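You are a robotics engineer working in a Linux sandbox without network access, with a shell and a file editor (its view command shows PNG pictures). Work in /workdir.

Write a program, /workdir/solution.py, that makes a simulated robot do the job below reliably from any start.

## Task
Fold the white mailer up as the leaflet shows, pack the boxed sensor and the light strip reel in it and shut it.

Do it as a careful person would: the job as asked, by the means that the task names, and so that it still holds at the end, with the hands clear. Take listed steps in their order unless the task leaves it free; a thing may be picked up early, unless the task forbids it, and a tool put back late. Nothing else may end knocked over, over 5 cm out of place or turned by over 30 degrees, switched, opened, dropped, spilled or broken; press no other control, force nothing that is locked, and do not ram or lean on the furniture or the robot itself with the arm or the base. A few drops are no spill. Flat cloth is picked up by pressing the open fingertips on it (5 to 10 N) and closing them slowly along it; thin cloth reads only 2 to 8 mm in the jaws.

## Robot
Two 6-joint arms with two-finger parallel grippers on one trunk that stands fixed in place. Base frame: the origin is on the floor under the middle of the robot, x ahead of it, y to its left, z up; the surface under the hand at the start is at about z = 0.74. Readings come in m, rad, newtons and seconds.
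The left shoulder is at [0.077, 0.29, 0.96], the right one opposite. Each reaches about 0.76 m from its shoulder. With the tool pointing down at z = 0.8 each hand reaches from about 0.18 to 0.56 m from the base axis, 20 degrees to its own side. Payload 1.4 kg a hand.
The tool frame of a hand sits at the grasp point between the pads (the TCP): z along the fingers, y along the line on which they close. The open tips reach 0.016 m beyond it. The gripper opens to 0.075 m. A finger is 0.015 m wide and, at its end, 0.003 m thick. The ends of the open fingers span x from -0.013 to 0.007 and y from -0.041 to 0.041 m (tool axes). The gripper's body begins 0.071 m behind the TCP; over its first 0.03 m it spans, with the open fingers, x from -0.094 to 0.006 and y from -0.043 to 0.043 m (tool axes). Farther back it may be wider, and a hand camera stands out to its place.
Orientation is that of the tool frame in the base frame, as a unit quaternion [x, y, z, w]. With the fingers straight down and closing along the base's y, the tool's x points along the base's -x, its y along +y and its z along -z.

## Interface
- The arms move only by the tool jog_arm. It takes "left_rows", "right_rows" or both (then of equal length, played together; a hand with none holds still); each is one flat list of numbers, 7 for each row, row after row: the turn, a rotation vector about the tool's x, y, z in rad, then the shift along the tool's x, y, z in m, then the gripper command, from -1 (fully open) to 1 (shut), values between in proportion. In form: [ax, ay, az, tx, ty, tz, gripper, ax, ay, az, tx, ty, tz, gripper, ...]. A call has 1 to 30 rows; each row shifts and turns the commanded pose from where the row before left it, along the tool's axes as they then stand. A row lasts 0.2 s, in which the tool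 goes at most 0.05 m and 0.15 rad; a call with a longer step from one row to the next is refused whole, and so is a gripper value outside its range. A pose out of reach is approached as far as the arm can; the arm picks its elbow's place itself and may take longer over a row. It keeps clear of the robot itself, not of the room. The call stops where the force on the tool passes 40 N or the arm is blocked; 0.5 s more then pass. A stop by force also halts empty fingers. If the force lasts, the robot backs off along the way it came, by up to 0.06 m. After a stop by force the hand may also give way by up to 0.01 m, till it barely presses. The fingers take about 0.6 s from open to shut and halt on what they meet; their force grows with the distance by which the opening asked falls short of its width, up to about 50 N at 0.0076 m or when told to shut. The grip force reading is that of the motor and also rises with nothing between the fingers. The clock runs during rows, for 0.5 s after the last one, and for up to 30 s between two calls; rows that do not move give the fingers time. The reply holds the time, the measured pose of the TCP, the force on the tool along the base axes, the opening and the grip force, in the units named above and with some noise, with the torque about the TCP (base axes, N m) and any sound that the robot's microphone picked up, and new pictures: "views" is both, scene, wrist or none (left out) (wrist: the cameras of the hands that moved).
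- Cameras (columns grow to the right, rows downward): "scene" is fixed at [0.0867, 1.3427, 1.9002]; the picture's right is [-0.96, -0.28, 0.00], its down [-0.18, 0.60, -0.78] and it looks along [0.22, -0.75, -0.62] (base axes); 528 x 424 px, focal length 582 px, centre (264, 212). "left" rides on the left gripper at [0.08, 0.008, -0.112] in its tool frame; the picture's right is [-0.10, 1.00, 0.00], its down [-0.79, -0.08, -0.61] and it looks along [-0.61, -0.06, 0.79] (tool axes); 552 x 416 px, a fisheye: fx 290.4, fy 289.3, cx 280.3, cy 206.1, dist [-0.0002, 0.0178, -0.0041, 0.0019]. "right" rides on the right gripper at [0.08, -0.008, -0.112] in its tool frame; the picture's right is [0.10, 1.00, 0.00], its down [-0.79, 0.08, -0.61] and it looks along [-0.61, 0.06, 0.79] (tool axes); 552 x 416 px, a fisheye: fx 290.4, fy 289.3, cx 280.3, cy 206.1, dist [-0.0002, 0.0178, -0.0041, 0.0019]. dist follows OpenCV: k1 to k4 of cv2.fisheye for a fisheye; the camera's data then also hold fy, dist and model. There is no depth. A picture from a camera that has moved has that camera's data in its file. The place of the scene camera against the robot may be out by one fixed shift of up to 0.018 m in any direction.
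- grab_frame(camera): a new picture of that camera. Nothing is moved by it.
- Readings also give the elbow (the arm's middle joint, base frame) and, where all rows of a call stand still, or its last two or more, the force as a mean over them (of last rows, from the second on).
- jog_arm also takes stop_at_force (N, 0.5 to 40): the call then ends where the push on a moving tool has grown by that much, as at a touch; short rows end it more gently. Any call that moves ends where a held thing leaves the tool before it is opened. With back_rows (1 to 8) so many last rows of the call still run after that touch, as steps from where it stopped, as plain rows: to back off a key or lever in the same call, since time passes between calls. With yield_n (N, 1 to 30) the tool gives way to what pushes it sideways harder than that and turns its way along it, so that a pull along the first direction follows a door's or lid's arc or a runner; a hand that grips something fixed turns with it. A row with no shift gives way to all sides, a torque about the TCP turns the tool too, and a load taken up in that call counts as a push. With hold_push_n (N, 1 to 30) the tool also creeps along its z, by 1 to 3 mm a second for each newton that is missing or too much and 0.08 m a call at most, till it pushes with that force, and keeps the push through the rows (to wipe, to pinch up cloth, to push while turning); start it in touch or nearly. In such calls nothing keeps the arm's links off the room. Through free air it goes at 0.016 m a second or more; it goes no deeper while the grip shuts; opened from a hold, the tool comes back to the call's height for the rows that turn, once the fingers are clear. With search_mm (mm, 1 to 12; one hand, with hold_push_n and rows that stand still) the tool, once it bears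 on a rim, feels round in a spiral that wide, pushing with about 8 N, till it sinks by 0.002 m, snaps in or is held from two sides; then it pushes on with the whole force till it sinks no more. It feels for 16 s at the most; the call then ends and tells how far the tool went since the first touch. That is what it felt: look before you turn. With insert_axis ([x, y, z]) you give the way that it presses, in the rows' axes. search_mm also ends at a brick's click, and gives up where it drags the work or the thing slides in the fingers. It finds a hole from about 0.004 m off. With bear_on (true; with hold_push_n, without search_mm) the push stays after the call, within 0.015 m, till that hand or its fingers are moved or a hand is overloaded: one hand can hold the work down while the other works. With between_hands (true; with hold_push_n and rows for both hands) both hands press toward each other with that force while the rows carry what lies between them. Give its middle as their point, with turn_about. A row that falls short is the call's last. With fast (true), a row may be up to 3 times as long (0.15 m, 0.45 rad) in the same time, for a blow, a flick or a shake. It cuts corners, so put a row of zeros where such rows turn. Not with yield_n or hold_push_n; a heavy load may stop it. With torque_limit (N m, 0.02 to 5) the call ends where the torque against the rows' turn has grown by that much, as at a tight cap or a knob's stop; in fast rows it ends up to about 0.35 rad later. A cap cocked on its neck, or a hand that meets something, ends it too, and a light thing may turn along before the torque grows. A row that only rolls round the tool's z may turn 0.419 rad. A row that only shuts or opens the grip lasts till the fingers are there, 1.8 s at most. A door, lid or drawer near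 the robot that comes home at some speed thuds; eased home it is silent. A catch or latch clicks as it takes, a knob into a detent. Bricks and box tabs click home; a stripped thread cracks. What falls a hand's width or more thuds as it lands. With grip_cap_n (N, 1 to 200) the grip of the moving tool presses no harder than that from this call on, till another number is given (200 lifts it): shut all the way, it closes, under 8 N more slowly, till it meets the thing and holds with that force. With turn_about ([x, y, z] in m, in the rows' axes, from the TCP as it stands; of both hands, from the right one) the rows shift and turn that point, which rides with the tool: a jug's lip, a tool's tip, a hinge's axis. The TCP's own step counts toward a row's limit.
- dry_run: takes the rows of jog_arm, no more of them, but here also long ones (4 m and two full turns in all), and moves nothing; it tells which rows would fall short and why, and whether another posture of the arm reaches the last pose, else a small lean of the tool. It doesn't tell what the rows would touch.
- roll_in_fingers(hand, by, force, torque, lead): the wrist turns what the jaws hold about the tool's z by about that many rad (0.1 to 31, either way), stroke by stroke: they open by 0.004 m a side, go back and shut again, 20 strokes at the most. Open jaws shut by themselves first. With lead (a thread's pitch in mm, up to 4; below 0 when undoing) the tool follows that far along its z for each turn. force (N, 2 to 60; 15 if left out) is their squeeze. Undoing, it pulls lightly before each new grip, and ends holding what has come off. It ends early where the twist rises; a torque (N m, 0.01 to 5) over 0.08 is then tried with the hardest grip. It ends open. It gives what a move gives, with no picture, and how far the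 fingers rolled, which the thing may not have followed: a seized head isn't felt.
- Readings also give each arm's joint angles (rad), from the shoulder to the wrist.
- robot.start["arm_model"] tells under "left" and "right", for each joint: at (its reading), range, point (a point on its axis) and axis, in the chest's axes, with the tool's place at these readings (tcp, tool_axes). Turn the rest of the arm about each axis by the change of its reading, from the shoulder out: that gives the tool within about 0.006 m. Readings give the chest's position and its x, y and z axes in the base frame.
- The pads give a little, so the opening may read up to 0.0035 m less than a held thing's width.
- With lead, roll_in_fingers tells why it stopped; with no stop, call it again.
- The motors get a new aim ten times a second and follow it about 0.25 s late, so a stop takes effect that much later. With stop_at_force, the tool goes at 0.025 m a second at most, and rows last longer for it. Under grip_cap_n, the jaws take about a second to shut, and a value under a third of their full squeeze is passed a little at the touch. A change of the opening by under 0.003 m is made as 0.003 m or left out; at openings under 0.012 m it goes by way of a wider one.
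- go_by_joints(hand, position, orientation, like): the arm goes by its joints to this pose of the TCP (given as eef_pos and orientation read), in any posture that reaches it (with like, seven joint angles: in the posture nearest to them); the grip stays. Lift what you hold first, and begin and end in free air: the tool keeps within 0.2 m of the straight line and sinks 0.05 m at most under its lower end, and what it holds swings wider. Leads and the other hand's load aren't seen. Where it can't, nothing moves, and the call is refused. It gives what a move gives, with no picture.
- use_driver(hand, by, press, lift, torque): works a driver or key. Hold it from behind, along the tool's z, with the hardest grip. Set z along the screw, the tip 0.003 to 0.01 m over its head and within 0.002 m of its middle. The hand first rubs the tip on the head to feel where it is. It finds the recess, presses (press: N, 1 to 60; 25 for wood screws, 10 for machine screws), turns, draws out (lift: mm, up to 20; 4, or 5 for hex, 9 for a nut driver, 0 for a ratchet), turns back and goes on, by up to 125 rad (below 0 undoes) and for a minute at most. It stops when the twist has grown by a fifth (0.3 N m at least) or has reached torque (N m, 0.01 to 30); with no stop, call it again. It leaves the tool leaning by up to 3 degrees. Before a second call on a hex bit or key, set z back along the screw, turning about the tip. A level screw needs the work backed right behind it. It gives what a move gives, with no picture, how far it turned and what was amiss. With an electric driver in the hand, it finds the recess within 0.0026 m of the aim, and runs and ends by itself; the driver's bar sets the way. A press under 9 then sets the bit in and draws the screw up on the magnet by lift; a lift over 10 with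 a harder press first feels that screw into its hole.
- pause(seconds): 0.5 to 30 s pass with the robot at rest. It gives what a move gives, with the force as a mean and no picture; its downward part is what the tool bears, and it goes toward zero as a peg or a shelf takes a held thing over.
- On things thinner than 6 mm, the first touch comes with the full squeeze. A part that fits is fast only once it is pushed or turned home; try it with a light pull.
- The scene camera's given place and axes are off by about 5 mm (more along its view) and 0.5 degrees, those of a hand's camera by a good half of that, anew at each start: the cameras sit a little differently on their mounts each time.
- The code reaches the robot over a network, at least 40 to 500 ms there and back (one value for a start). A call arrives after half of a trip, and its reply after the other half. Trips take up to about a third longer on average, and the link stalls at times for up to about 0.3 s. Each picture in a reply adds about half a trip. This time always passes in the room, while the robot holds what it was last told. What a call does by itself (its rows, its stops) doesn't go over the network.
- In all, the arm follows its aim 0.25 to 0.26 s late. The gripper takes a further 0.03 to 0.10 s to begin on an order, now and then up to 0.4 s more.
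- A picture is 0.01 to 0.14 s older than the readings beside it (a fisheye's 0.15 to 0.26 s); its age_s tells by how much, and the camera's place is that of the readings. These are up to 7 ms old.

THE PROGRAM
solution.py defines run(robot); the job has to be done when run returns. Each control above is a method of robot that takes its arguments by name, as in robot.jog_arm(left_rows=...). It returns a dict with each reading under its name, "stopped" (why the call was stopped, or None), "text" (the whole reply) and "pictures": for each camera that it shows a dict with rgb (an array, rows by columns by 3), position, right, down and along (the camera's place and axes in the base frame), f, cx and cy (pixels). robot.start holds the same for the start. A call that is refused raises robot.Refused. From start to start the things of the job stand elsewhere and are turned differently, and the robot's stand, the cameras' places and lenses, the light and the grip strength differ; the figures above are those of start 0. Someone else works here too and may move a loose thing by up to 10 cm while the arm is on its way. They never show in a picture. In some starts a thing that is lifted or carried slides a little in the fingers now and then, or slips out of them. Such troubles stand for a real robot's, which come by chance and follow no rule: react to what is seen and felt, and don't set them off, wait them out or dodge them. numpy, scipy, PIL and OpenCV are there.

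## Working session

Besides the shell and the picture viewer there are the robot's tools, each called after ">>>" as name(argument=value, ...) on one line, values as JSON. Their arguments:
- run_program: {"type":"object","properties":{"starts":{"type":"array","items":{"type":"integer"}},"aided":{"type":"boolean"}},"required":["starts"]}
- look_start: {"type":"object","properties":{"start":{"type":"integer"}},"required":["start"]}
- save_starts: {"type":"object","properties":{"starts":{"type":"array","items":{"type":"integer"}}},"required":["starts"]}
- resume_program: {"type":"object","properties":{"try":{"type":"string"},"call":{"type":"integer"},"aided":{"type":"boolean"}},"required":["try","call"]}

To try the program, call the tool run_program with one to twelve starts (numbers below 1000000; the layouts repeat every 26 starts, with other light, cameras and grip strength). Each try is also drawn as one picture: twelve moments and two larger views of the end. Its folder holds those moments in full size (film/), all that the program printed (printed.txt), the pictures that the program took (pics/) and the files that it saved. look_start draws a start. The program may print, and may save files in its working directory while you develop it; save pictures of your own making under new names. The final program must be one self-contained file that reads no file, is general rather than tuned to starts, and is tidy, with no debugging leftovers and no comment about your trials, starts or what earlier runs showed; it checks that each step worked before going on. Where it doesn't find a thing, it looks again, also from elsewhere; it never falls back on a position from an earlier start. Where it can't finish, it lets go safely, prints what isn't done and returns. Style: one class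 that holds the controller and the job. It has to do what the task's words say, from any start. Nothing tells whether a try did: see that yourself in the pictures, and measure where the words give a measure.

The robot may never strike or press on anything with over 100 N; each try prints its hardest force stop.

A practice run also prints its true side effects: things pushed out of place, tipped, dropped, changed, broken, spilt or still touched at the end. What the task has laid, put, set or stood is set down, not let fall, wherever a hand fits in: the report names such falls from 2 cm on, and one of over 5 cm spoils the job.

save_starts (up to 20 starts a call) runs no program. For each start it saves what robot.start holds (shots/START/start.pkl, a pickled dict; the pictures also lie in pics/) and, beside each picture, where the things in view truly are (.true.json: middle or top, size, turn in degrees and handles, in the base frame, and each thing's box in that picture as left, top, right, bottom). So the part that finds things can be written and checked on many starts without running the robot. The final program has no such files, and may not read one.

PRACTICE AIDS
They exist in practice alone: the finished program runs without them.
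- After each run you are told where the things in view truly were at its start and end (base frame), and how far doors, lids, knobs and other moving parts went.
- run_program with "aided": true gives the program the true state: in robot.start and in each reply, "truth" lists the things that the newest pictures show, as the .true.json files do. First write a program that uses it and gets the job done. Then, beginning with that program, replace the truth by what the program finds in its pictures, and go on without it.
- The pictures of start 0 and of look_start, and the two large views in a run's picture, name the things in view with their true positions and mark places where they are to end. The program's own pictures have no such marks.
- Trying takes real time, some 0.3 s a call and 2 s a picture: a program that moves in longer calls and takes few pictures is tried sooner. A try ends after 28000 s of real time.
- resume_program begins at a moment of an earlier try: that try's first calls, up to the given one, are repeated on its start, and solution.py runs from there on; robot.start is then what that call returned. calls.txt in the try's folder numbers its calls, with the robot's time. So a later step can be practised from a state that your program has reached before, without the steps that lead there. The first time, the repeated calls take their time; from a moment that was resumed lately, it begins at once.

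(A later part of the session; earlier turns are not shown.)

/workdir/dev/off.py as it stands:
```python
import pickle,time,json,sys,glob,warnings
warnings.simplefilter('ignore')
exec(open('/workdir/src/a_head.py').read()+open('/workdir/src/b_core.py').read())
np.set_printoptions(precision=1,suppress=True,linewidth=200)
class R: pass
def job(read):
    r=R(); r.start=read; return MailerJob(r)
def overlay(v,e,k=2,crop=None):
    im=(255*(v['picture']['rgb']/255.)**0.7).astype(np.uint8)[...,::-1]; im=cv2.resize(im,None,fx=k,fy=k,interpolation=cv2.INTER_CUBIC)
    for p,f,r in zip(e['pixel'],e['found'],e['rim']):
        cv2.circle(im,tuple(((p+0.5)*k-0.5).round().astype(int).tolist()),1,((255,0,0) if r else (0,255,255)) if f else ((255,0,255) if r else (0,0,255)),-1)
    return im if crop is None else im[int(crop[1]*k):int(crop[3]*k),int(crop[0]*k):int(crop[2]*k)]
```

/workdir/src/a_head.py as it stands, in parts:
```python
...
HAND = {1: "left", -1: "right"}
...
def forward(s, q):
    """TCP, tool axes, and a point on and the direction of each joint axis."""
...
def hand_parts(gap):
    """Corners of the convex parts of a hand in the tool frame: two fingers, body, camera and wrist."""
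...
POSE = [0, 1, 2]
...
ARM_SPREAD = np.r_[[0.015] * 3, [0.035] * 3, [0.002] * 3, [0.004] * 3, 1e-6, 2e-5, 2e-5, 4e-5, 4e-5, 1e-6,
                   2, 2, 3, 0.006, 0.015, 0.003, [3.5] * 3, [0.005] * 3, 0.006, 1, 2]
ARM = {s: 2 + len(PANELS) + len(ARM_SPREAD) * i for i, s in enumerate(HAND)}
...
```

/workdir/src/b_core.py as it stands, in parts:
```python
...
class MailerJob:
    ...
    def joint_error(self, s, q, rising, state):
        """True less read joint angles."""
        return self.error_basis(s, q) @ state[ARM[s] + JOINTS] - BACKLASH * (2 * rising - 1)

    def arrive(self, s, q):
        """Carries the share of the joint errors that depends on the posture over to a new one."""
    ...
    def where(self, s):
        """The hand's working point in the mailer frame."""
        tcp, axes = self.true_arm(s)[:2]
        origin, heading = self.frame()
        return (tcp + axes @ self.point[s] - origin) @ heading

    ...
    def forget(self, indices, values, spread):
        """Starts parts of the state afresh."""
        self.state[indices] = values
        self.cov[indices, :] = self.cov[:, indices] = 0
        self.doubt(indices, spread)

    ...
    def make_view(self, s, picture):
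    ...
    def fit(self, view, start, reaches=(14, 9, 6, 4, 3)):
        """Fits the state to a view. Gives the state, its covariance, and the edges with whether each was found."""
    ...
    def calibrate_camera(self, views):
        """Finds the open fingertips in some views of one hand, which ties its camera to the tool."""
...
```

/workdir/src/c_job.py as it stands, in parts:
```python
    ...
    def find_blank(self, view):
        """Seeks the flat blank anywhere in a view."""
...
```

```bash
cd /workdir; cat > /tmp/cal5.py <<'E'
import sys
exec(open('/workdir/dev/off.py').read())
exec('class MailerJob(MailerJob):\n'+open('/workdir/src/c_job.py').read())
np.set_printoptions(precision=2,suppress=True,linewidth=200)
L=lambda r:pickle.load(open(glob.glob('/workdir/runs/%s*'%r)[0]+'/shots.pkl','rb'))
A=L('033')[:8]; B=L('062'); j=job(A[0]['read'])
def view(sh):
    j.reading=sh['read']; j.rising=sh['rising']; return j.make_view(1 if sh['cam']=='left' else -1,sh['pic'])
V=[view(sh) for sh in A]
for s in HAND: print(j.calibrate_camera([v for v in V if v['s']==s]))
found=False
for v in V:
    if not found: found=j.find_blank(v); continue
    j.arrive(v['s'],v['q']); st,cov,e=j.fit(v,j.state,(30,20,14,9,6,4,3)); f=e['found'][~e['rim']]
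    if e['found'].sum()>60 and f.mean()>0.75: j.state,j.cov=st,cov
    print(f.sum(),'%.2f'%f.mean(),end='; ')
print(j.state[:2],np.degrees(j.state[2]))
j.forget(POSE,[397,-3,0],[10,10,0.05]); R=[]
for k in range(36):
  for sh in (B[k],B[36+k]):
    v=view(sh); s=v['s']; j.arrive(s,v['q']); p0=j.where(s)
    st,cov,e=j.fit(v,j.state); f=e['found'][~e['rim']]
    if f.sum()>25 and f.mean()>0.6: j.state,j.cov=st,cov
    R.append(np.r_[j.where(s)-p0,f.mean()])
R=np.array(R)
for a,b in((2,12),(12,32),(32,72)): print(a,b,np.sqrt((R[a:b,:3]**2).mean(0)),R[a:b,3].mean(),R[a:b,3].min())
print(j.state[:2],np.degrees(j.state[2]))
for s in HAND: print(s,(j.state[ARM[s]:ARM[s]+33]/ARM_SPREAD).round(1).tolist())
# touch heights
T=pickle.load(open('/workdir/runs/060_start11/touch.pkl','rb'))
for s,z,f,w,felt,q,qc,tq,pt in T:
    if f==5:
        tcp,ax=forward(s,q+j.joint_error(s,q,np.array([1,1,0,0,1,1])*0+0.5,j.state))[:2]
        P=np.vstack(hand_parts(0)[:4])@ax.T+tcp
        print(s,'touch z',(P[:,2].min()-740+0.1*felt[2]).round(1),(w[2]+0.1*felt[2]).round(1))
E
python3 /tmp/cal5.py
```

```text
True
True
288 0.99; 233 0.98; 243 0.99; 180 0.97; 155 0.99; 248 0.99; 258 0.99; [412.41   5.41] 15.702877496819118
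2 12 [0.86 2.13 0.99] 0.9737407337809479 0.9259259259259259
12 32 [0.91 1.12 0.64] 0.9673732198050319 0.8908296943231441
32 72 [0.97 0.85 0.65] 0.9685281901938874 0.9102040816326531
[400.83  -1.76] -0.004550658900358512
1 [0.6, 0.9, -0.9, -0.3, 1.0, -1.4, 0.3, -1.5, -0.2, 0.7, -0.8, -0.0, 0.0, 0.3, -0.9, -1.5, -1.6, 0.0, 0.4, -1.0, 0.8, 0.7, -0.3, 0.2, 0.4, 1.0, -0.2, -0.3, -1.4, 0.5, 0.0, -0.2, 0.8]
-1 [-0.0, 1.1, -0.3, -1.0, -0.2, -0.3, 0.7, -0.4, 0.1, 0.4, 0.3, -0.9, 0.0, 0.1, -0.5, -1.5, -2.2, -0.0, 0.1, 0.6, 1.2, -1.3, -1.3, -0.3, -0.8, 0.7, 2.2, 0.1, -0.1, 0.1, 0.1, 0.1, 0.2]
-1 touch z -1.6 5.0
-1 touch z -1.4 1.5
-1 touch z -0.7 -1.1
1 touch z -0.7 1.1
1 touch z -0.2 1.1
```

```bash
cd /workdir; ls; ls src dev ck | head -80; wc -l src/*.py dev/*.py
```

```text
ck
dev
pics
runs
shots
solution.py
src
start0
ck:
146.30_0.5560.pkl
147.50_0.5758.pkl
166.10_0.2933.pkl
167.60_0.5557.pkl
169.30_0.5572.pkl
187.90_0.5603.pkl
192.80_0.5689.pkl
214.50_0.4515.pkl
22.00_0.3977.pkl
22.10_0.4693.pkl
225.00_0.5021.pkl
239.80_0.3829.pkl
240.20_0.3834.pkl
262.00_0.3746.pkl
263.40_0.3645.pkl
278.40_0.3662.pkl
278.40_0.3709.pkl
28.70_0.4015.pkl
295.10_0.3600.pkl
296.60_0.3575.pkl
30.70_0.3120.pkl
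315.70_0.3662.pkl
321.40_0.3789.pkl
34.00_0.4081.pkl
34.80_0.4113.pkl
345.20_0.3575.pkl
38.60_0.3095.pkl
387.00_0.3775.pkl
388.20_0.4689.pkl
396.60_0.3451.pkl
403.10_0.3618.pkl
41.00_0.3915.pkl
42.60_0.3774.pkl
431.10_0.4107.pkl
434.90_0.3353.pkl
448.60_0.3450.pkl
453.20_0.3720.pkl
458.80_0.3723.pkl
462.10_0.3449.pkl
464.20_0.3645.pkl
48.50_0.4051.pkl
480.70_0.3450.pkl
482.30_0.3646.pkl
484.40_0.3649.pkl
484.90_0.3621.pkl
485.90_0.3450.pkl
487.70_0.3628.pkl
489.60_0.3649.pkl
490.60_0.3621.pkl
74.20_0.3745.pkl

dev:
base0.py
base1.py
cal1.py
cal2.py
cam.py
flat.py
kin.py
kin0.py
lag.py
layouts.py
lib.py
mk.sh
mock.py
off.py
stiff.py
t1.py
view.py
zoom.py

src:
a_head.py
b_core.py
c_job.py
d_fold.py
z_dev.py
   218 src/a_head.py
   426 src/b_core.py
   193 src/c_job.py
   188 src/d_fold.py
    74 src/z_dev.py
    50 dev/base0.py
   167 dev/base1.py
    22 dev/cal1.py
    24 dev/cal2.py
    38 dev/cam.py
    54 dev/flat.py
    37 dev/kin.py
    20 dev/kin0.py
     9 dev/lag.py
    21 dev/layouts.py
    26 dev/lib.py
    77 dev/mock.py
    12 dev/off.py
    12 dev/stiff.py
    18 dev/t1.py
    17 dev/view.py
    10 dev/zoom.py
  1713 total
```

```bash
cd /workdir; cat src/a_head.py
```

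```text
"""Folds the white mailer, packs the boxed sensor and the light strip reel, and shuts it.

Lengths are in mm, forces in N. A hand is named by its side: +1 left, -1 right.
The mailer frame sits on the table under the middle of the mailer's floor, with x toward the lid.
"""
import re

import cv2
import numpy as np
from scipy.spatial.transform import Rotation

HAND = {1: "left", -1: "right"}
TABLE = 740.0
X, Y, Z = np.eye(3)

# Arm: joint ranges, joint stiffness (N mm / rad), link lengths, and the lag of a joint moving down / up.
LIMITS = np.array([[-2.583, 3.019], [-1.536, 2.059], [0.035, 3.054], [-1.536, 1.536], [0.035, 3.107], [-2.059, 2.059]])
STIFFNESS = np.array([80e3, 80e3, 80e3, 10e3, 10e3, 10e3])
UPPER_ARM, FOREARM, FOREARM_BEND = 264.0, np.hypot(245, 60), np.arctan2(60, 245)
LAG = np.array([[-6, -16, -22, -15, -13, -12], [6, 22, 10, 15, 13, 12]]) / 1000
BACKLASH = np.array([2, 1, 0.6, 3, 3, 4.5]) / 1000
TIP = np.array([1.0, 0.0, 16.0])

# Blank: panel -> (parent, point on its crease, direction from the crease to its free edge, outline).
# An outline starts and ends on the crease. Panels come in pairs where the name has a side.
CARD = 3.0
MIDDLE_PANELS = {
    "floor": (None, (0, 0), (1, 0), [(-56.5, 0), (-56.5, 93.2), (56.5, 93.2), (56.5, 0)]),
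    "front": ("floor", (-56.5, 0), (-1, 0), [(-56.5, 0), (-56.5, 90), (-119, 90), (-119, 10.5), (-113.5, 9), (-108.5, 0)]),
    "back": ("floor", (56.5, 0), (1, 0), [(56.5, 0), (56.5, 90), (119.8, 90), (119.8, 0)]),
    "lid": ("back", (119.8, 0), (1, 0), [(119.8, 0), (119.8, 82), (229.5, 82), (229.5, 0)]),
    "tuck": ("lid", (229.5, 0), (1, 0), [(229.5, 0), (229.5, 77.5), (268, 77.5), (277, 75), (284, 68.5), (286.5, 59.5), (286.5, 0)]),
}
SIDE_PANELS = {
    "front ear": ("front", (0, 90), [(-59.5, 90), (-59.5, 138), (-62, 141.5), (-101, 141.5), (-114.5, 118), (-117.5, 90)]),
    "back ear": ("back", (0, 90), [(59.5, 90), (59.5, 138), (62, 141.5), (101, 141.5), (114.5, 118), (117.5, 90)]),
    "outer": ("floor", (0, 93.2), [(-57.5, 93.2), (-57.5, 156.2), (57.5, 156.2), (57.5, 93.2)]),
    "top": ("outer", (0, 156.2), [(-53.5, 156.2), (-53.5, 163.1), (53.5, 163.1), (53.5, 156.2)]),
    "inner": ("top", (0, 163.1), [(-53.2, 163.1), (-50.5, 223.5), (-41, 223.5), (-40, 225.5), (-20, 225.5), (-19, 223.5),
                                  (19, 223.5), (20, 225.5), (40, 225.5), (41, 223.5), (50.5, 223.5), (53.2, 163.1)]),
    "wing": ("lid", (0, 82), [(121.5, 82), (127, 100), (137, 114), (150, 126), (168, 136), (205, 136), (221, 82)]),
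}

# Places on the flat blank, well inside its outline, by which it can be slid.
GRIPS = [(x, s * y, 0) for s in HAND for x, y in [(0, 190), (0, 130), (0, 45), (-88, 110), (-88, 50), (88, 110), (88, 45), (180, 100), (180, 40), (255, 45)]]


def turn(vector):
    """Rotation matrix of a rotation vector."""
    return Rotation.from_rotvec(vector).as_matrix()


def rotvec(matrix):
    return Rotation.from_matrix(matrix).as_rotvec()


def about(axis, degrees):
    return turn(np.asarray(axis, float) * np.radians(degrees))


def unit(v):
    return v / np.maximum(np.linalg.norm(v, axis=-1, keepdims=True), 1e-9)


def tool(heading, tilt=0.0, lean=0.0):
    """Tool axes: down, then tilted to point along its heading, then with its body leant toward +y."""
    return about(X, -lean) @ about(Z, heading) @ about(Y, -tilt) @ np.diag([-1.0, 1.0, -1.0])


def lowest_edge(axes):
    """The point of the fingertips that meets a level surface first, in the tool frame."""
    return TIP - 6 * X * np.sign(axes[2, 0]) * (abs(axes[2, 0]) > 0.05)


def forward(s, q):
    """TCP, tool axes, and a point on and the direction of each joint axis."""
    points = np.array([[60, 0, 960], [80, 0, 960], [80, 0, 1224], [325, 0, 1284], [325, 0, 1210], [325, 0, 1170]]) + 300.0 * s * Y
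    axes = np.array([-s * Z, Y, Y, Y, s * X, s * Z])
    turns = turn(axes * (q - np.pi / 2 * np.array([0, 0, 1, 1, 1, 0]))[:, None])
    rot, shift = np.eye(3), np.zeros(3)
    for i, step in enumerate(turns):
        point = points[i].copy()
        points[i], axes[i] = rot @ point + shift, rot @ axes[i]
        shift, rot = rot @ (point - step @ point) + shift, rot @ step
    return rot @ [281, 300 * s, 1043.7] + shift, rot @ np.diag([-1.0, 1.0, -1.0]), points, axes


def inverse(s, tcp, axes):
    """Joint angles for a tool pose, and their least distance from a limit (below 0: out of reach)."""
    wrist = tcp - 166.3 * axes[:, 2] - 44 * axes[:, 0] - [60, 300 * s, 960]
    azimuth = np.arctan2(wrist[1], wrist[0])
    local = turn(-azimuth * Z) @ axes
    side = np.arcsin(np.clip(local[1, 2], -1, 1))
    pitch = np.arctan2(-local[0, 2], -local[2, 2])
    out, up = np.hypot(wrist[0], wrist[1]) - 20 + 74.1 * np.sin(pitch), wrist[2] + 74.1 * np.cos(pitch)
    cosine = (out ** 2 + up ** 2 - UPPER_ARM ** 2 - FOREARM ** 2) / (2 * UPPER_ARM * FOREARM)
    elbow = np.arccos(np.clip(cosine, -1, 1))
    shoulder = np.arctan2(out, up) - np.arctan2(FOREARM * np.sin(elbow), UPPER_ARM + FOREARM * np.cos(elbow))
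    rest = (turn(pitch * Y) @ turn(side * X)).T @ local
    q = np.array([-s * azimuth, shoulder, elbow + FOREARM_BEND, pitch + np.pi - shoulder - elbow - FOREARM_BEND,
                  np.pi / 2 + s * side, s * np.arctan2(-rest[1, 0], -rest[0, 0])])
    return q, min((q - LIMITS[:, 0]).min(), (LIMITS[:, 1] - q).min(), elbow - 0.2 if cosine < 1 else 0.8 - cosine)


def hand_parts(gap):
    """Corners of the convex parts of a hand in the tool frame: two fingers, body, camera and wrist."""
    def block(xs, ys, zs):
        return np.array([(x, y, z) for x in xs for y in ys for z in zs], float)

    parts = []
    for side in (1, -1):
        near = [(16, -5, 3), (0, -13, 4.5), (-16, -30, 9.5)]
        far = [(-16, -30, 9.5), (-55, -94, 29)]
        for sections in (near, far):
            parts.append(np.vstack([block((x, 7), (side * gap / 2, side * (gap / 2 + t)), (z,)) for z, x, t in sections]))
    return parts + [block((-94, 7), (-55, 55), (-55, -105)), block((0, 105), (-22, 22), (-105, -145)),
                    block((-80, -8), (-38, 38), (-105, -205))]


def build_blank():
    """Names, parents, creases and outlines of all panels, parents first."""
    panels = {}
    for name, (parent, point, outward, half) in MIDDLE_PANELS.items():
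        outline = [p for p in half if p[1]] + [p for p in half[-1:] if name == "front"] + [(x, -y) for x, y in half[::-1] if y]
        panels[name] = (parent, point, outward, outline)
    for s in HAND:
        for name, (parent, point, outline) in SIDE_PANELS.items():
            parent = (parent, s) if parent in SIDE_PANELS else parent
            panels[name, s] = (parent, (0, s * point[1]), (0, s), [(x, s * y) for x, y in outline])
    names = list(panels)
    parents = [names.index(p[0]) if p[0] else -1 for p in panels.values()]
    pivots = np.array([[*p[1], 0] for p in panels.values()], float)
    axes = np.cross([[*p[2], 0] for p in panels.values()], Z)
    return names, parents, pivots, axes, [np.array(p[3], float) for p in panels.values()]


PANELS, PARENT, PIVOT, CREASE, OUTLINE = build_blank()


def draw_blank():
    """Picture of the flat blank at 1 px/mm around pixel (300, 300) that holds each panel's index, or -1."""
    labels = np.full((600, 600), -1, np.int16)
    for k, outline in enumerate(OUTLINE):
        cv2.fillPoly(labels, [np.round((outline[:, ::-1] + 300) * 16).astype(np.int32)], k, shift=4)
    return labels


LABELS = draw_blank()


def sample_edges(step=5.0):
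    """Points along all panel edges of the flat blank: place, outward normal, panel, and whether the edge is cut."""
    rows = []
    for k, outline in enumerate(OUTLINE):
        sense = np.sign(cv2.contourArea(outline.astype(np.float32), oriented=True))
        for a, b in zip(outline, np.roll(outline, -1, axis=0)):
            length = np.linalg.norm(b - a)
            normal = sense * np.array([b[1] - a[1], a[0] - b[0]]) / length
            count = int(length / step)
            for p in a + (b - a) * (np.arange(count)[:, None] + 0.5) / max(count, 1):
                beyond = LABELS[tuple(np.round(p + 2 * normal + 300).astype(int))]
                joined = beyond >= 0 and (PARENT[k] == beyond or PARENT[beyond] == k)
                rows.append([*p, 0, *normal, 0, k, not joined])
    rows = np.array(rows)
    return rows[:, :3], rows[:, 3:6], rows[:, 6].astype(int), rows[:, 7] > 0


EDGE_POINT, EDGE_NORMAL, EDGE_PANEL, EDGE_CUT = sample_edges()
MOVED_BY = np.eye(len(PANELS), dtype=bool)
for _k, _parent in enumerate(PARENT[1:], 1):
    MOVED_BY[_k] |= MOVED_BY[_parent]

# Layout of the estimated state. It starts with the mailer's x, y; then comes one angle for each panel (the floor's
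# is the mailer's heading); then for each arm the joint offsets, their share that holds only near the last posture,
# the sag of the joints under gravity, the shift and turn of the arm's stand and of its camera, and the lens's errors.
ANGLE = {name: 2 + k for k, name in enumerate(PANELS)}
POSE = [0, 1, 2]
OFFSET, WOBBLE, SAG, STAND, MOUNT = (np.arange(6) + 6 * i for i in range(5))
JOINTS, LENS = np.arange(24), np.arange(30, 33)
ARM_SPREAD = np.r_[[0.015] * 3, [0.035] * 3, [0.002] * 3, [0.004] * 3, 1e-6, 2e-5, 2e-5, 4e-5, 4e-5, 1e-6,
                   2, 2, 3, 0.006, 0.015, 0.003, [3.5] * 3, [0.005] * 3, 0.006, 1, 2]
ARM = {s: 2 + len(PANELS) + len(ARM_SPREAD) * i for i, s in enumerate(HAND)}
STATE_SIZE = 2 + len(PANELS) + 2 * len(ARM_SPREAD)


def place_panels(state):
    """Rotation and shift that take each panel from the flat blank to the base frame."""
    steps = turn(CREASE * state[2:2 + len(PANELS), None])
    rots, shifts = [turn(state[2] * Z)], [np.array([state[0], state[1], TABLE + CARD / 2])]
    for k, parent in enumerate(PARENT[1:], 1):
        rots.append(rots[parent] @ steps[k])
        shifts.append(shifts[parent] + rots[parent] @ (PIVOT[k] - steps[k] @ PIVOT[k]))
    return np.array(rots), np.array(shifts)


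def nearest_card(rots, shifts, eye, points):
    """For rays from the eye through the points: where they first meet card (1 is at the point, inf nowhere)."""
    origin = np.einsum("kji,kj->ki", rots, eye - shifts)[:, None]
    ray = (points - eye) @ rots
    along = -origin[..., 2] / np.where(abs(ray[..., 2]) < 1e-6, 1e-6, ray[..., 2])
    at = np.clip(origin[..., :2] + along[..., None] * ray[..., :2] + 300.5, 0, 599).astype(int)
    hit = (LABELS[at[..., 0], at[..., 1]] == np.arange(len(PANELS))[:, None]) & (along > 0)
    return np.where(hit, along, np.inf).min(0)


def project(lens, eye, axes, points):
    """Pixels of base frame points in a fisheye picture."""
    local = (points - eye) @ axes
    radius = np.hypot(local[..., 0], local[..., 1]) + 1e-9
    angle = np.arctan2(radius, local[..., 2])
    scale = angle * np.polyval([*lens["dist"][::-1], 1], np.minimum(angle, 1.4) ** 2) / radius
    return local[..., :2] * scale[..., None] * lens["focus"] + lens["centre"]


def pick(image, pixels):
    """Interpolated values of an image at a two-dimensional array of pixels."""
    return cv2.remap(image, pixels.astype(np.float32), None, cv2.INTER_LINEAR, borderMode=cv2.BORDER_REPLICATE)
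```

```bash
cd /workdir; cat src/b_core.py
```

```text
class Unfinished(Exception):
    """A step of the job could not be done."""


class MailerJob:
    def __init__(self, robot):
        self.robot = robot
        self.reading = robot.start
        self.state = np.zeros(STATE_SIZE)
        self.state[:2] = 420, 0
        self.cov = np.diag(np.r_[300, 300, 3, np.full(len(PANELS) - 1, 0.003), ARM_SPREAD, ARM_SPREAD] ** 2)
        self.last_posture = {s: np.zeros(6) for s in HAND}
        self.white = {s: None for s in HAND}
        self.table_edge = 280.0
        self.command = {s: self.read_pose(s) for s in HAND}
        self.aim = dict(self.command)
        self.lag = {s: LAG.copy() for s in HAND}
        self.rising = {s: np.zeros(6, int) for s in HAND}
        self.load = {s: np.zeros(3) for s in HAND}
        self.point = {s: TIP for s in HAND}
        self.jaws = {s: 75.0 for s in HAND}
        self.cap = {s: 200 for s in HAND}
        self.strayed = set()

    # ---------------------------------------------------------------- where things are

    def read_pose(self, s):
        return (np.array(self.reading[HAND[s] + "_eef_pos"]) * 1000,
                Rotation.from_quat(self.reading[HAND[s] + "_orientation"]).as_matrix())

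    def read_joints(self, s):
        return inverse(s, *self.read_pose(s))[0]

    def gap(self, s):
        return self.reading[HAND[s] + "_finger_gap"] * 1000

    def nearness(self, s, q):
        """How much of what was learnt at the last posture still holds at this one."""
        return np.exp(-np.linalg.norm(q - self.last_posture[s]) / 0.6)

    def error_basis(self, s, q):
        """Change of the true joint angles with the first entries of the arm's state."""
        tcp, axes, points, joints = forward(s, q)
        levers = np.cross(joints, tcp + axes @ [-30, 0, -110] - points)[:, 2]
        motion = np.r_[np.cross(joints, [400, 0, TABLE] - points).T / 300, joints.T]
        stand = np.linalg.solve(motion.T @ motion + 1e-3 * np.eye(6), motion.T) / [300, 300, 300, 1, 1, 1]
        return np.c_[np.eye(6), self.nearness(s, q) * np.eye(6), np.diag(levers), stand]

    def joint_error(self, s, q, rising, state):
        """True less read joint angles."""
        return self.error_basis(s, q) @ state[ARM[s] + JOINTS] - BACKLASH * (2 * rising - 1)

    def arrive(self, s, q):
        """Carries the share of the joint errors that depends on the posture over to a new one."""
        keep, local = 0.9 * self.nearness(s, q), ARM[s] + WOBBLE
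        self.state[local] *= keep
        self.cov[local, :] *= keep
        self.cov[:, local] *= keep
        self.doubt(local, ARM_SPREAD[WOBBLE] * np.sqrt(1 - keep ** 2))
        self.last_posture[s] = q

    def learn(self, rows, misses, noise):
        """Kalman update with measurements that depend on the state by these rows."""
        gain = self.cov @ rows.T @ np.linalg.inv(rows @ self.cov @ rows.T + noise ** 2 * np.eye(len(rows)))
        self.state += gain @ misses
        self.cov = self.cov - gain @ rows @ self.cov

    def true_arm(self, s):
        q = self.read_joints(s)
        return forward(s, q + self.joint_error(s, q, self.rising[s], self.state))

    def frame(self):
        """Origin and axes of the mailer frame."""
        return np.array([self.state[0], self.state[1], TABLE]), turn(self.state[2] * Z)

    def where(self, s):
        """The hand's working point in the mailer frame."""
        tcp, axes = self.true_arm(s)[:2]
        origin, heading = self.frame()
        return (tcp + axes @ self.point[s] - origin) @ heading

    def angle(self, panel):
        return np.degrees(self.state[ANGLE[panel]])

    def doubt(self, indices, spread):
        """Makes parts of the state less certain."""
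        self.cov[indices, indices] += np.square(spread)

    def forget(self, indices, values, spread):
        """Starts parts of the state afresh."""
        self.state[indices] = values
        self.cov[indices, :] = self.cov[:, indices] = 0
        self.doubt(indices, spread)

    # ---------------------------------------------------------------- seeing

    def take_view(self, s):
        """A picture of a hand's camera, split into white, green and brown, with the arm's posture."""
        picture = self.robot.grab_frame(camera=HAND[s])["pictures"][HAND[s]]
        return self.make_view(s, picture)

    def make_view(self, s, picture):
        rgb = picture["rgb"].astype(np.float32)
        tcp, axes = self.read_pose(s)
        left, _, right = np.linalg.svd(np.c_[picture["right"], picture["down"], picture["along"]])
        q = self.read_joints(s)
        view = dict(s=s, picture=picture, q=q, rising=self.rising[s].copy(), gap=self.gap(s),
                    eye=(np.array(picture["position"]) * 1000 - tcp) @ axes, axes=axes.T @ left @ right)
        lens, eye, camera = self.camera(view, self.state)[:3]
        hidden = np.zeros(rgb.shape[:2], np.uint8)
        for hand in HAND:
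            tcp, axes = self.true_arm(hand)[:2]
            for part in hand_parts(self.gap(hand))[:5 if hand == s else None]:
                corners = part @ axes.T + tcp
                if ((corners - eye) @ camera[:, 2]).max() > 20:
                    outline = project(lens, eye, camera, (corners[:, None] + corners).reshape(-1, 3) / 2)
                    cv2.fillConvexPoly(hidden, cv2.convexHull(np.round(outline).astype(np.int32)), 1)
        hidden = cv2.dilate(hidden, np.ones((15, 15), np.uint8))
        hidden[:3] = hidden[-3:] = hidden[:, :3] = hidden[:, -3:] = 1
        smooth = cv2.GaussianBlur(rgb, (0, 0), 1.5)
        table = (smooth[..., 1] > 1.25 * smooth[..., 0]) & (smooth[..., 1] > 0.98 * smooth[..., 2]) & (hidden == 0)
        if self.white[s] is None:
            bright = smooth.min(2) > 0.75 * np.percentile(smooth.min(2), 99)
            self.white[s] = unit(np.median(smooth[bright], axis=0))
        green = np.median(smooth[table], axis=0) if table.sum() > 500 else 160 * self.white[s] * [0.68, 1.04, 0.9]
        level = green[1] / self.white[s][1]
        colours = np.array([self.white[s] * 2 * level, green, self.white[s] * level * [1.5, 1.15, 0.75]])
        mix = cv2.GaussianBlur((rgb @ np.linalg.inv(colours)).astype(np.float32), (0, 0), 0.8)
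        view.update(rgb=smooth / (self.white[s] * 2 * level), hidden=hidden.astype(np.float32),
                    white=mix[..., 0].copy(), green=mix[..., 1].copy(), brown=mix[..., 2].copy())
        return view

    def camera(self, view, state):
        """Lens, place and axes of a view's camera, the tool's axes and place, and the arm's joint axes."""
        s, picture = view["s"], view["picture"]
        tcp, axes, points, joints = forward(s, view["q"] + self.joint_error(s, view["q"], view["rising"], state))
        mount, optics = state[ARM[s] + MOUNT], state[ARM[s] + LENS]
        lens = dict(dist=picture["dist"], focus=np.array([picture["f"], picture["fy"]]) * (1 + optics[0]),
                    centre=[picture["cx"], picture["cy"]] + optics[1:])
        return lens, tcp + axes @ (view["eye"] + mount[:3]), axes @ turn(mount[3:]) @ view["axes"], axes, tcp, points, joints

    def expected_edges(self, view, state):
        """The mailer's outline against the table and its visible brown cut edges, as the state has them."""
        lens, eye, camera = self.camera(view, state)[:3]
        rots, shifts = place_panels(state)
        own = rots[EDGE_PANEL]
        points = np.einsum("nij,nj->ni", own, EDGE_POINT) + shifts[EDGE_PANEL]
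        outward, face = np.einsum("nij,nj->ni", own, EDGE_NORMAL), own[:, :, 2]
        along, sight = np.cross(face, outward), unit(points - eye)
        across = unit(np.cross(along, sight))
        across *= np.where((across * outward).sum(1) < 0, -1, 1)[:, None]
        border = points + across * CARD / 2 * np.where(EDGE_CUT, abs((across * face).sum(1)), 1)[:, None]
        seen = nearest_card(rots, shifts, eye, points) > 1 - 4 / np.linalg.norm(points - eye, axis=1)
        seen &= abs((along * sight).sum(1)) < 0.93
        free = np.isinf(nearest_card(rots, shifts, eye, np.vstack([border + 2 * across, border + 5 * across])))
        outline = seen & free.reshape(2, -1).all(0) & (sight[:, 2] < -0.15)
        rim = seen & EDGE_CUT & ((outward * sight).sum(1) < -0.3)
        rim &= nearest_card(rots, shifts, eye, points + 4 * outward) > 1 - 4 / np.linalg.norm(points - eye, axis=1)
        index = np.r_[np.flatnonzero(outline), np.flatnonzero(rim)]
        points = np.vstack([border[outline], points[rim]])
        pixels, ahead, aside = project(lens, eye, camera, points + np.array([0 * points, along[index], across[index]]))
        tangent = unit(ahead - pixels)
        normal = tangent[:, ::-1] * [1, -1]
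        scale = ((aside - pixels) * normal).sum(1)
        keep = pick(view["hidden"], pixels[None])[0] < 0.5 if len(index) else np.zeros(0, bool)
        edges = dict(point=points, pixel=pixels, tangent=tangent, normal=normal * np.sign(scale)[:, None], scale=abs(scale),
                     across=across[index], panel=EDGE_PANEL[index], rim=np.arange(len(index)) >= outline.sum())
        return {key: value[keep] for key, value in edges.items()}

    @staticmethod
    def edge_response(view, edges, reach):
        """How much the picture looks like each edge, at half pixel steps across it."""
        steps = np.arange(-2 * reach - 10, 2 * reach + 11) / 2
        pixels = edges["pixel"][:, None] + steps[:, None] * edges["normal"][:, None]
        along = [pixels + k * edges["tangent"][:, None] for k in (-2, 0, 2)]
        green, brown = (sum(pick(view[key], p) for p in along) / 3 for key in ("green", "brown"))
        step = (green[:, 13:-7] + green[:, 15:-5] - green[:, 7:-13] - green[:, 5:-15]) / 2
        ridge = (brown[:, 8:-12] + brown[:, 10:-10] + brown[:, 12:-8]) / 3 - np.maximum(brown[:, :-20], brown[:, 20:])
        response = np.where(edges["rim"][:, None], 1.5 * ridge, step)
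        return steps[10:-10], response * (pick(view["hidden"], pixels)[:, 10:-10] < 0.5)

    def edge_jacobian(self, view, state, points, normals, push, panels=None):
        """Change with the state of where points show, along pixel normals; push is its gradient with respect to each point."""
        lens, eye, camera, axes, _, joint_points, joints = self.camera(view, state)
        rows, arm = np.zeros((len(points), STATE_SIZE)), ARM[view["s"]]
        moment = np.cross(points, push)

        def swing(pivots, directions):
            return moment @ directions.T + push @ np.cross(pivots, directions).T

        rows[:, arm + MOUNT] = -np.c_[push @ axes, swing(np.tile(eye, (3, 1)), axes.T)]
        rows[:, arm + LENS] = np.c_[((project(lens, eye, camera, points) - lens["centre"]) * normals).sum(1), normals]
        if panels is not None:
            rots, shifts = place_panels(state)
            creases = np.einsum("kij,kj->ki", rots, CREASE)
            creases[0] = Z
            rows[:, :2] = push[:, :2]
            rows[:, 2:2 + len(PANELS)] = swing(np.einsum("kij,kj->ki", rots, PIVOT) + shifts, creases) * MOVED_BY[panels]
            rows[:, arm + JOINTS] = -swing(joint_points, joints) @ self.error_basis(view["s"], view["q"])
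        return rows

    def fit(self, view, start, reaches=(14, 9, 6, 4, 3)):
        """Fits the state to a view. Gives the state, its covariance, and the edges with whether each was found."""
        state, cov = start.copy(), self.cov
        scale = np.sqrt(np.diag(self.cov))
        prior = np.linalg.inv(self.cov / np.outer(scale, scale))
        for reach in reaches:
            edges = self.expected_edges(view, state)
            edges["found"] = np.zeros(len(edges["rim"]), bool)
            if len(edges["rim"]) < 10:
                break
            steps, response = self.edge_response(view, edges, reach)
            best = np.clip((response * (1 - 0.4 * (steps / reach) ** 2)).argmax(1), 1, len(steps) - 2)
            before, peak, after = (response[np.arange(len(best)), best + k] for k in (-1, 0, 1))
            offset = steps[best] + np.clip(0.25 * (before - after) / np.minimum(before - 2 * peak + after, -1e-6), -0.5, 0.5)
            valid = (peak > 0.25) & (abs(offset) < reach - 0.4)
            rows = scale * self.edge_jacobian(view, state, edges["point"], edges["normal"],
                                              edges["across"] * edges["scale"][:, None], edges["panel"])
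            noise = np.hypot(1.0, 0.8 * edges["scale"]) * max(1, reach / 4)
            miss = offset
            for tolerance in (reach / 2, reach / 3, reach / 4):
                weight = valid / (1 + (miss / max(tolerance, 0.8)) ** 2) / noise ** 2
                information = prior + rows.T @ (rows * weight[:, None])
                change = np.linalg.solve(information, rows.T @ (weight * offset) + prior @ ((self.state - state) / scale))
                miss = offset - rows @ change
            state += change * scale
            cov = np.linalg.inv(information) * np.outer(scale, scale)
            edges["found"] = valid & (abs(miss) < np.maximum(1.3, 0.9 * edges["scale"]))
        return state, cov, edges

    def match(self, view, state, panel=None):
        """Evidence for a state: the edges of a panel (and all it carries) that show, less some for those that don't."""
        edges = self.expected_edges(view, state)
        own = MOVED_BY[edges["panel"], PANELS.index(panel or "floor")]
        if not own.any():
            return 0.0
        edges = {key: value[own] for key, value in edges.items()}
        return float((np.clip(self.edge_response(view, edges, 3)[1].max(1) / 0.5, 0, 1) - 0.4).sum())

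    def calibrate_camera(self, views):
        """Finds the open fingertips in some views of one hand, which ties its camera to the tool."""
        view = views[0]
        for side in (1, -1):
            lens, eye, camera, axes, tcp = self.camera(view, self.state)[:5]
            tip = tcp + axes @ [7, side * (view["gap"] / 2 + 1.5), 15]
            pixel = project(lens, eye, camera, tip)
            grid = pixel + np.stack(np.meshgrid(*[np.arange(-22, 22, 0.25)] * 2), -1)
            patches = []
            for each in views:
                white, green = pick(each["white"], grid), pick(each["green"], grid)
                dark = np.percentile(white[green < 0.25], 10) if (green < 0.25).any() else 0.3
                light = max(np.percentile(white, 97), 0.8)
                patches.append(green * light / (light - dark) + (white - dark) / (light - dark))
            labels = cv2.connectedComponents((np.median(patches, axis=0) < 0.5).astype(np.uint8))[1]
            rooted = labels[-1][labels[-1] > 0]
            if not len(rooted):
                return False
            finger = grid[labels == np.bincount(rooted).argmax()]
            end = finger[finger[:, 1] < finger[:, 1].min() + 3]
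            if np.ptp(end[:, 0]) > 12 or end[:, 1].min() < pixel[1] - 21:
                return False
            push = (project(lens, eye, camera, tip + np.eye(3)) - pixel).T
            self.learn(self.edge_jacobian(view, self.state, np.array([tip, tip]), np.eye(2), push), end.mean(0) - pixel, 0.5)
        return True

    def table_map(self, view, image, height=0.0, pitch=4.0):
        """An image of a view laid onto the table, rows along x from 0 and columns along y from -700; 0 where unseen."""
        xs, ys = np.meshgrid(np.arange(0, 1000, pitch), np.arange(-700, 700, pitch), indexing="ij")
        pixels = project(*self.camera(view, self.state)[:3], np.stack([xs, ys, 0 * xs + TABLE + height], -1))
        return pick(image.astype(np.float32), pixels) * (pick(view["hidden"], pixels) < 0.5)

    def search_mailer(self, view):
        """Poses at which the card that lies flat fits the picture best, best first."""
        card = (view["white"] > 0.45) & (abs(view["green"]) < 0.35)
        evidence = self.table_map(view, card * 1.0 - (view["green"] > 0.45))
        inside = cv2.resize(cv2.copyMakeBorder((LABELS >= 0).astype(np.float32), 42, 42, 42, 42, 0), None,
                            fx=0.25, fy=0.25, interpolation=cv2.INTER_AREA)
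        shape = inside - 1.5 * (cv2.dilate(inside, np.ones((11, 11), np.uint8)) - inside)
        found = []
        for heading in range(-180, 180, 4):
            score = cv2.filter2D(evidence, -1, cv2.warpAffine(shape, cv2.getRotationMatrix2D((85, 85), heading, 1), (171, 171)),
                                 borderType=cv2.BORDER_CONSTANT)
            row, column = np.unravel_index(score.argmax(), score.shape)
            found.append((score.max(), 4.0 * row, 4.0 * column - 700, np.radians(heading)))
        peaks = [f for i, f in enumerate(found) if f[0] >= max(found[i - 1][0], found[(i + 1) % len(found)][0])]
        return [np.array(f[1:]) for f in sorted(peaks, reverse=True)[:3]]

    # ---------------------------------------------------------------- moving

    def plan(self, s, places, axes=None, force=None, jaws=None, stride=35.0, swing=0.11):
        """Rows that take the hand's working point through places of the mailer frame.

        axes, force (that the hand exerts) and jaws are given once or for each place, and change evenly on the way.
        The joints' lag and their give under the force are added to the command.
        """
        places = np.reshape(places, (-1, 3)).astype(float)
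        origin, heading = self.frame()
        tcp0, axes0 = self.aim[s]
        count = len(places)
        all_axes = np.broadcast_to(axes0 if axes is None else heading @ axes, (count, 3, 3))
        forces = np.broadcast_to(self.load[s] if force is None else np.asarray(force, float) @ heading.T, (count, 3))
        gaps = np.broadcast_to(self.jaws[s] if jaws is None else jaws, (count,))
        if self.load[s].any() or forces.any():
            last = inverse(s, tcp0, axes0)[0]
        else:
            last = inverse(s, *self.true_arm(s)[:2])[0]
        rows, place0 = [], tcp0 + axes0 @ self.point[s]
        for place1, axes1, force1, gap1 in zip(origin + places @ heading.T, all_axes, forces, gaps):
            twist = rotvec(axes0.T @ axes1)
            steps = int(max(1, np.ceil(np.linalg.norm(place1 - place0) / stride), np.ceil(np.linalg.norm(twist) / swing)))
            for part in np.arange(1, steps + 1) / steps:
                place, tool_axes = place0 + part * (place1 - place0), axes0 @ turn(part * twist)
                self.aim[s] = place - tool_axes @ self.point[s], tool_axes
                q = inverse(s, *self.aim[s])[0]
                moved = abs(q - last) > 0.001
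                self.rising[s], last = np.where(moved, q > last, self.rising[s]), np.where(moved, q, last)
                points, joints = forward(s, q)[2:]
                give = np.cross(joints, place - points) @ (self.load[s] + part * (force1 - self.load[s])) / STIFFNESS
                command = q - self.joint_error(s, q, self.rising[s], self.state) + self.lag[s][self.rising[s], range(6)] + give
                rows.append(self.order(s, command, self.jaws[s] + part * (gap1 - self.jaws[s])))
            place0, axes0, self.load[s], self.jaws[s] = place1, axes1, force1.copy(), float(gap1)
        return rows

    def order(self, s, q, gap):
        q = np.clip(q, LIMITS[:, 0] + 0.005, LIMITS[:, 1] - 0.005)
        q[2] = max(q[2], FOREARM_BEND + 0.1)
        return (*forward(s, q)[:2], gap)

    def play(self, orders, rest=1, **options):
        """Takes one or both hands through their commanded poses, then rests. Tells whether they ran to the end.

        A stop puts the commands of both hands back to where they are, so the way is taken up again from there.
        """
        count = max(len(own) for own in orders.values()) + rest
        last = {s: orders[s][-1] if orders.get(s) else (*self.command[s], self.jaws[s]) for s in HAND}
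        hands, steps = list(orders), [{s: (orders.get(s, [])[k:] or [last[s]])[0] for s in HAND} for k in range(count)]
        stops = 0
        while steps:
            rows, done = {s: [] for s in hands}, []
            while steps and len(done) < 25:
                moves = {s: (steps[0][s][0] - self.command[s][0], rotvec(self.command[s][1].T @ steps[0][s][1])) for s in hands}
                parts = int(max(max(np.linalg.norm(shift) / 49, np.linalg.norm(twist) / 0.148) for shift, twist in moves.values())) + 1
                for s, (shift, twist) in moves.items():
                    rows[s] += [*twist / parts, *shift @ self.command[s][1] / parts / 1000, 1 - steps[0][s][2] / 37.5]
                    self.command[s] = self.command[s][0] + shift / parts, self.command[s][1] @ turn(twist / parts)
                done.append(steps.pop(0) if parts == 1 else None)
            self.reading = self.robot.jog_arm(**{HAND[s] + "_rows": [float(v) for v in rows[s]] for s in hands}, **options)
            self.strayed |= {s for s in hands if HAND[s] + " hand out of reach" in self.reading["text"]}
            if self.reading["stopped"]:
                self.strayed = set()
                self.command, stops = {s: self.read_pose(s) for s in HAND}, stops + 1
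                if "left the tool" not in self.reading["stopped"] or stops > 3:
                    self.aim, self.load = {s: self.true_arm(s)[:2] for s in HAND}, {s: np.zeros(3) for s in HAND}
                    return False
                row = int(re.search(r"row (\d+)", self.reading["stopped"] + " row 1").group(1))
                hands, steps = list(HAND), [step for step in done[row - 1:] if step] + steps or [last]
        return True

    def resync(self, s):
        """After rows that fell short, makes the robot's commanded pose known again. The hand must be in free air."""
        if s in self.strayed:
            tcp, axes = self.read_pose(s)
            self.reading = self.robot.go_by_joints(hand=HAND[s], position=(tcp / 1000).tolist(),
                                                   orientation=Rotation.from_matrix(axes).as_quat().tolist())
            self.command[s], self.strayed = (tcp, axes), self.strayed - {s}

    def move(self, s, places, axes=None, force=None, jaws=None, stride=35.0, swing=0.11, rest=1):
        return self.play({s: self.plan(s, places, axes, force, jaws, stride, swing)}, rest)

    def settle(self, s, place, axes=None, jaws=None, tolerance=1.2, stride=35.0):
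        """Moves through free air, then learns the joints' lag from what is missing until the hand is there."""
        for _ in range(4):
            before = self.read_joints(s)
            self.move(s, place, axes, (0, 0, 0), jaws, stride, rest=2)
            place, axes = np.reshape(place, (-1, 3))[-1], None
            q = self.read_joints(s)
            lag = inverse(s, *self.command[s])[0] - q
            missing = inverse(s, *self.aim[s])[0] - q - self.joint_error(s, q, self.rising[s], self.state)
            for j, up in enumerate(self.rising[s]):
                sign = 2 * up - 1
                if (q[j] - before[j]) * sign > 0.0015:
                    self.lag[s][up, j] += 0.7 * np.clip(lag[j] - self.lag[s][up, j], -0.015, 0.015)
                elif missing[j] * sign > 0.002:
                    self.lag[s][up, j] += 0.002 * sign
            self.lag[s] = np.clip(self.lag[s], LAG - 0.022, LAG + 0.022)
            if np.linalg.norm(self.where(s) - place) < tolerance:
                break

    def set_jaws(self, s, gap, cap=200, rest=3):
        self.jaws[s], self.cap[s] = float(gap), cap
        self.play({s: []}, rest, grip_cap_n=cap)

    def compliance(self, s):
        """How far (mm/N) the working point gives way, in the mailer frame."""
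        tcp, axes, points, joints = self.true_arm(s)
        levers = np.cross(joints, tcp + axes @ self.point[s] - points) @ self.frame()[1]
        return levers.T @ (levers / STIFFNESS[:, None])

    def make_up(self, s, place, extra):
        """The extra force with which the next move makes up for what the working point is short of a place."""
        extra = extra + 0.7 * np.linalg.solve(self.compliance(s) + 0.3 * np.eye(3), place - self.where(s))
        return extra * min(1, 9 / max(np.linalg.norm(extra), 1e-6))

    def follow(self, s, places, axes, forces, jaws=None, finger=0, stride=12.0, insist=0):
        """Takes the working point through places against a load, and insists some more times on the last one."""
        count, extra = len(places), np.zeros(3)
        steps = list(zip(places, np.broadcast_to(axes, (count, 3, 3)), np.broadcast_to(forces, (count, 3)),
                         np.broadcast_to(self.jaws[s] if jaws is None else jaws, count)))
        for k, (place, own, force, gap) in enumerate(steps + steps[-1:] * insist):
            if k >= count and np.linalg.norm((place - self.where(s))[:2]) < 2:
                break
            if finger:
                self.point[s] = TIP + finger * gap / 2 * Y
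            self.move(s, place, own, force + extra, gap, stride, rest=0)
            self.note("follow", place, place - self.where(s), force + extra, trace=s)
            extra = self.make_up(s, place, extra)

    def on_card(self, panel, point, angles={}):
        """Place in the mailer frame of a point given on the flat blank, and the panel's axes (z: its inner face)."""
        state = self.state.copy()
        state[POSE] = 0
        for name, degrees in angles.items():
            state[ANGLE[name]] = np.radians(degrees)
        rot, shift = (each[PANELS.index(panel)] for each in place_panels(state))
        return rot @ point + shift - TABLE * Z, rot
```

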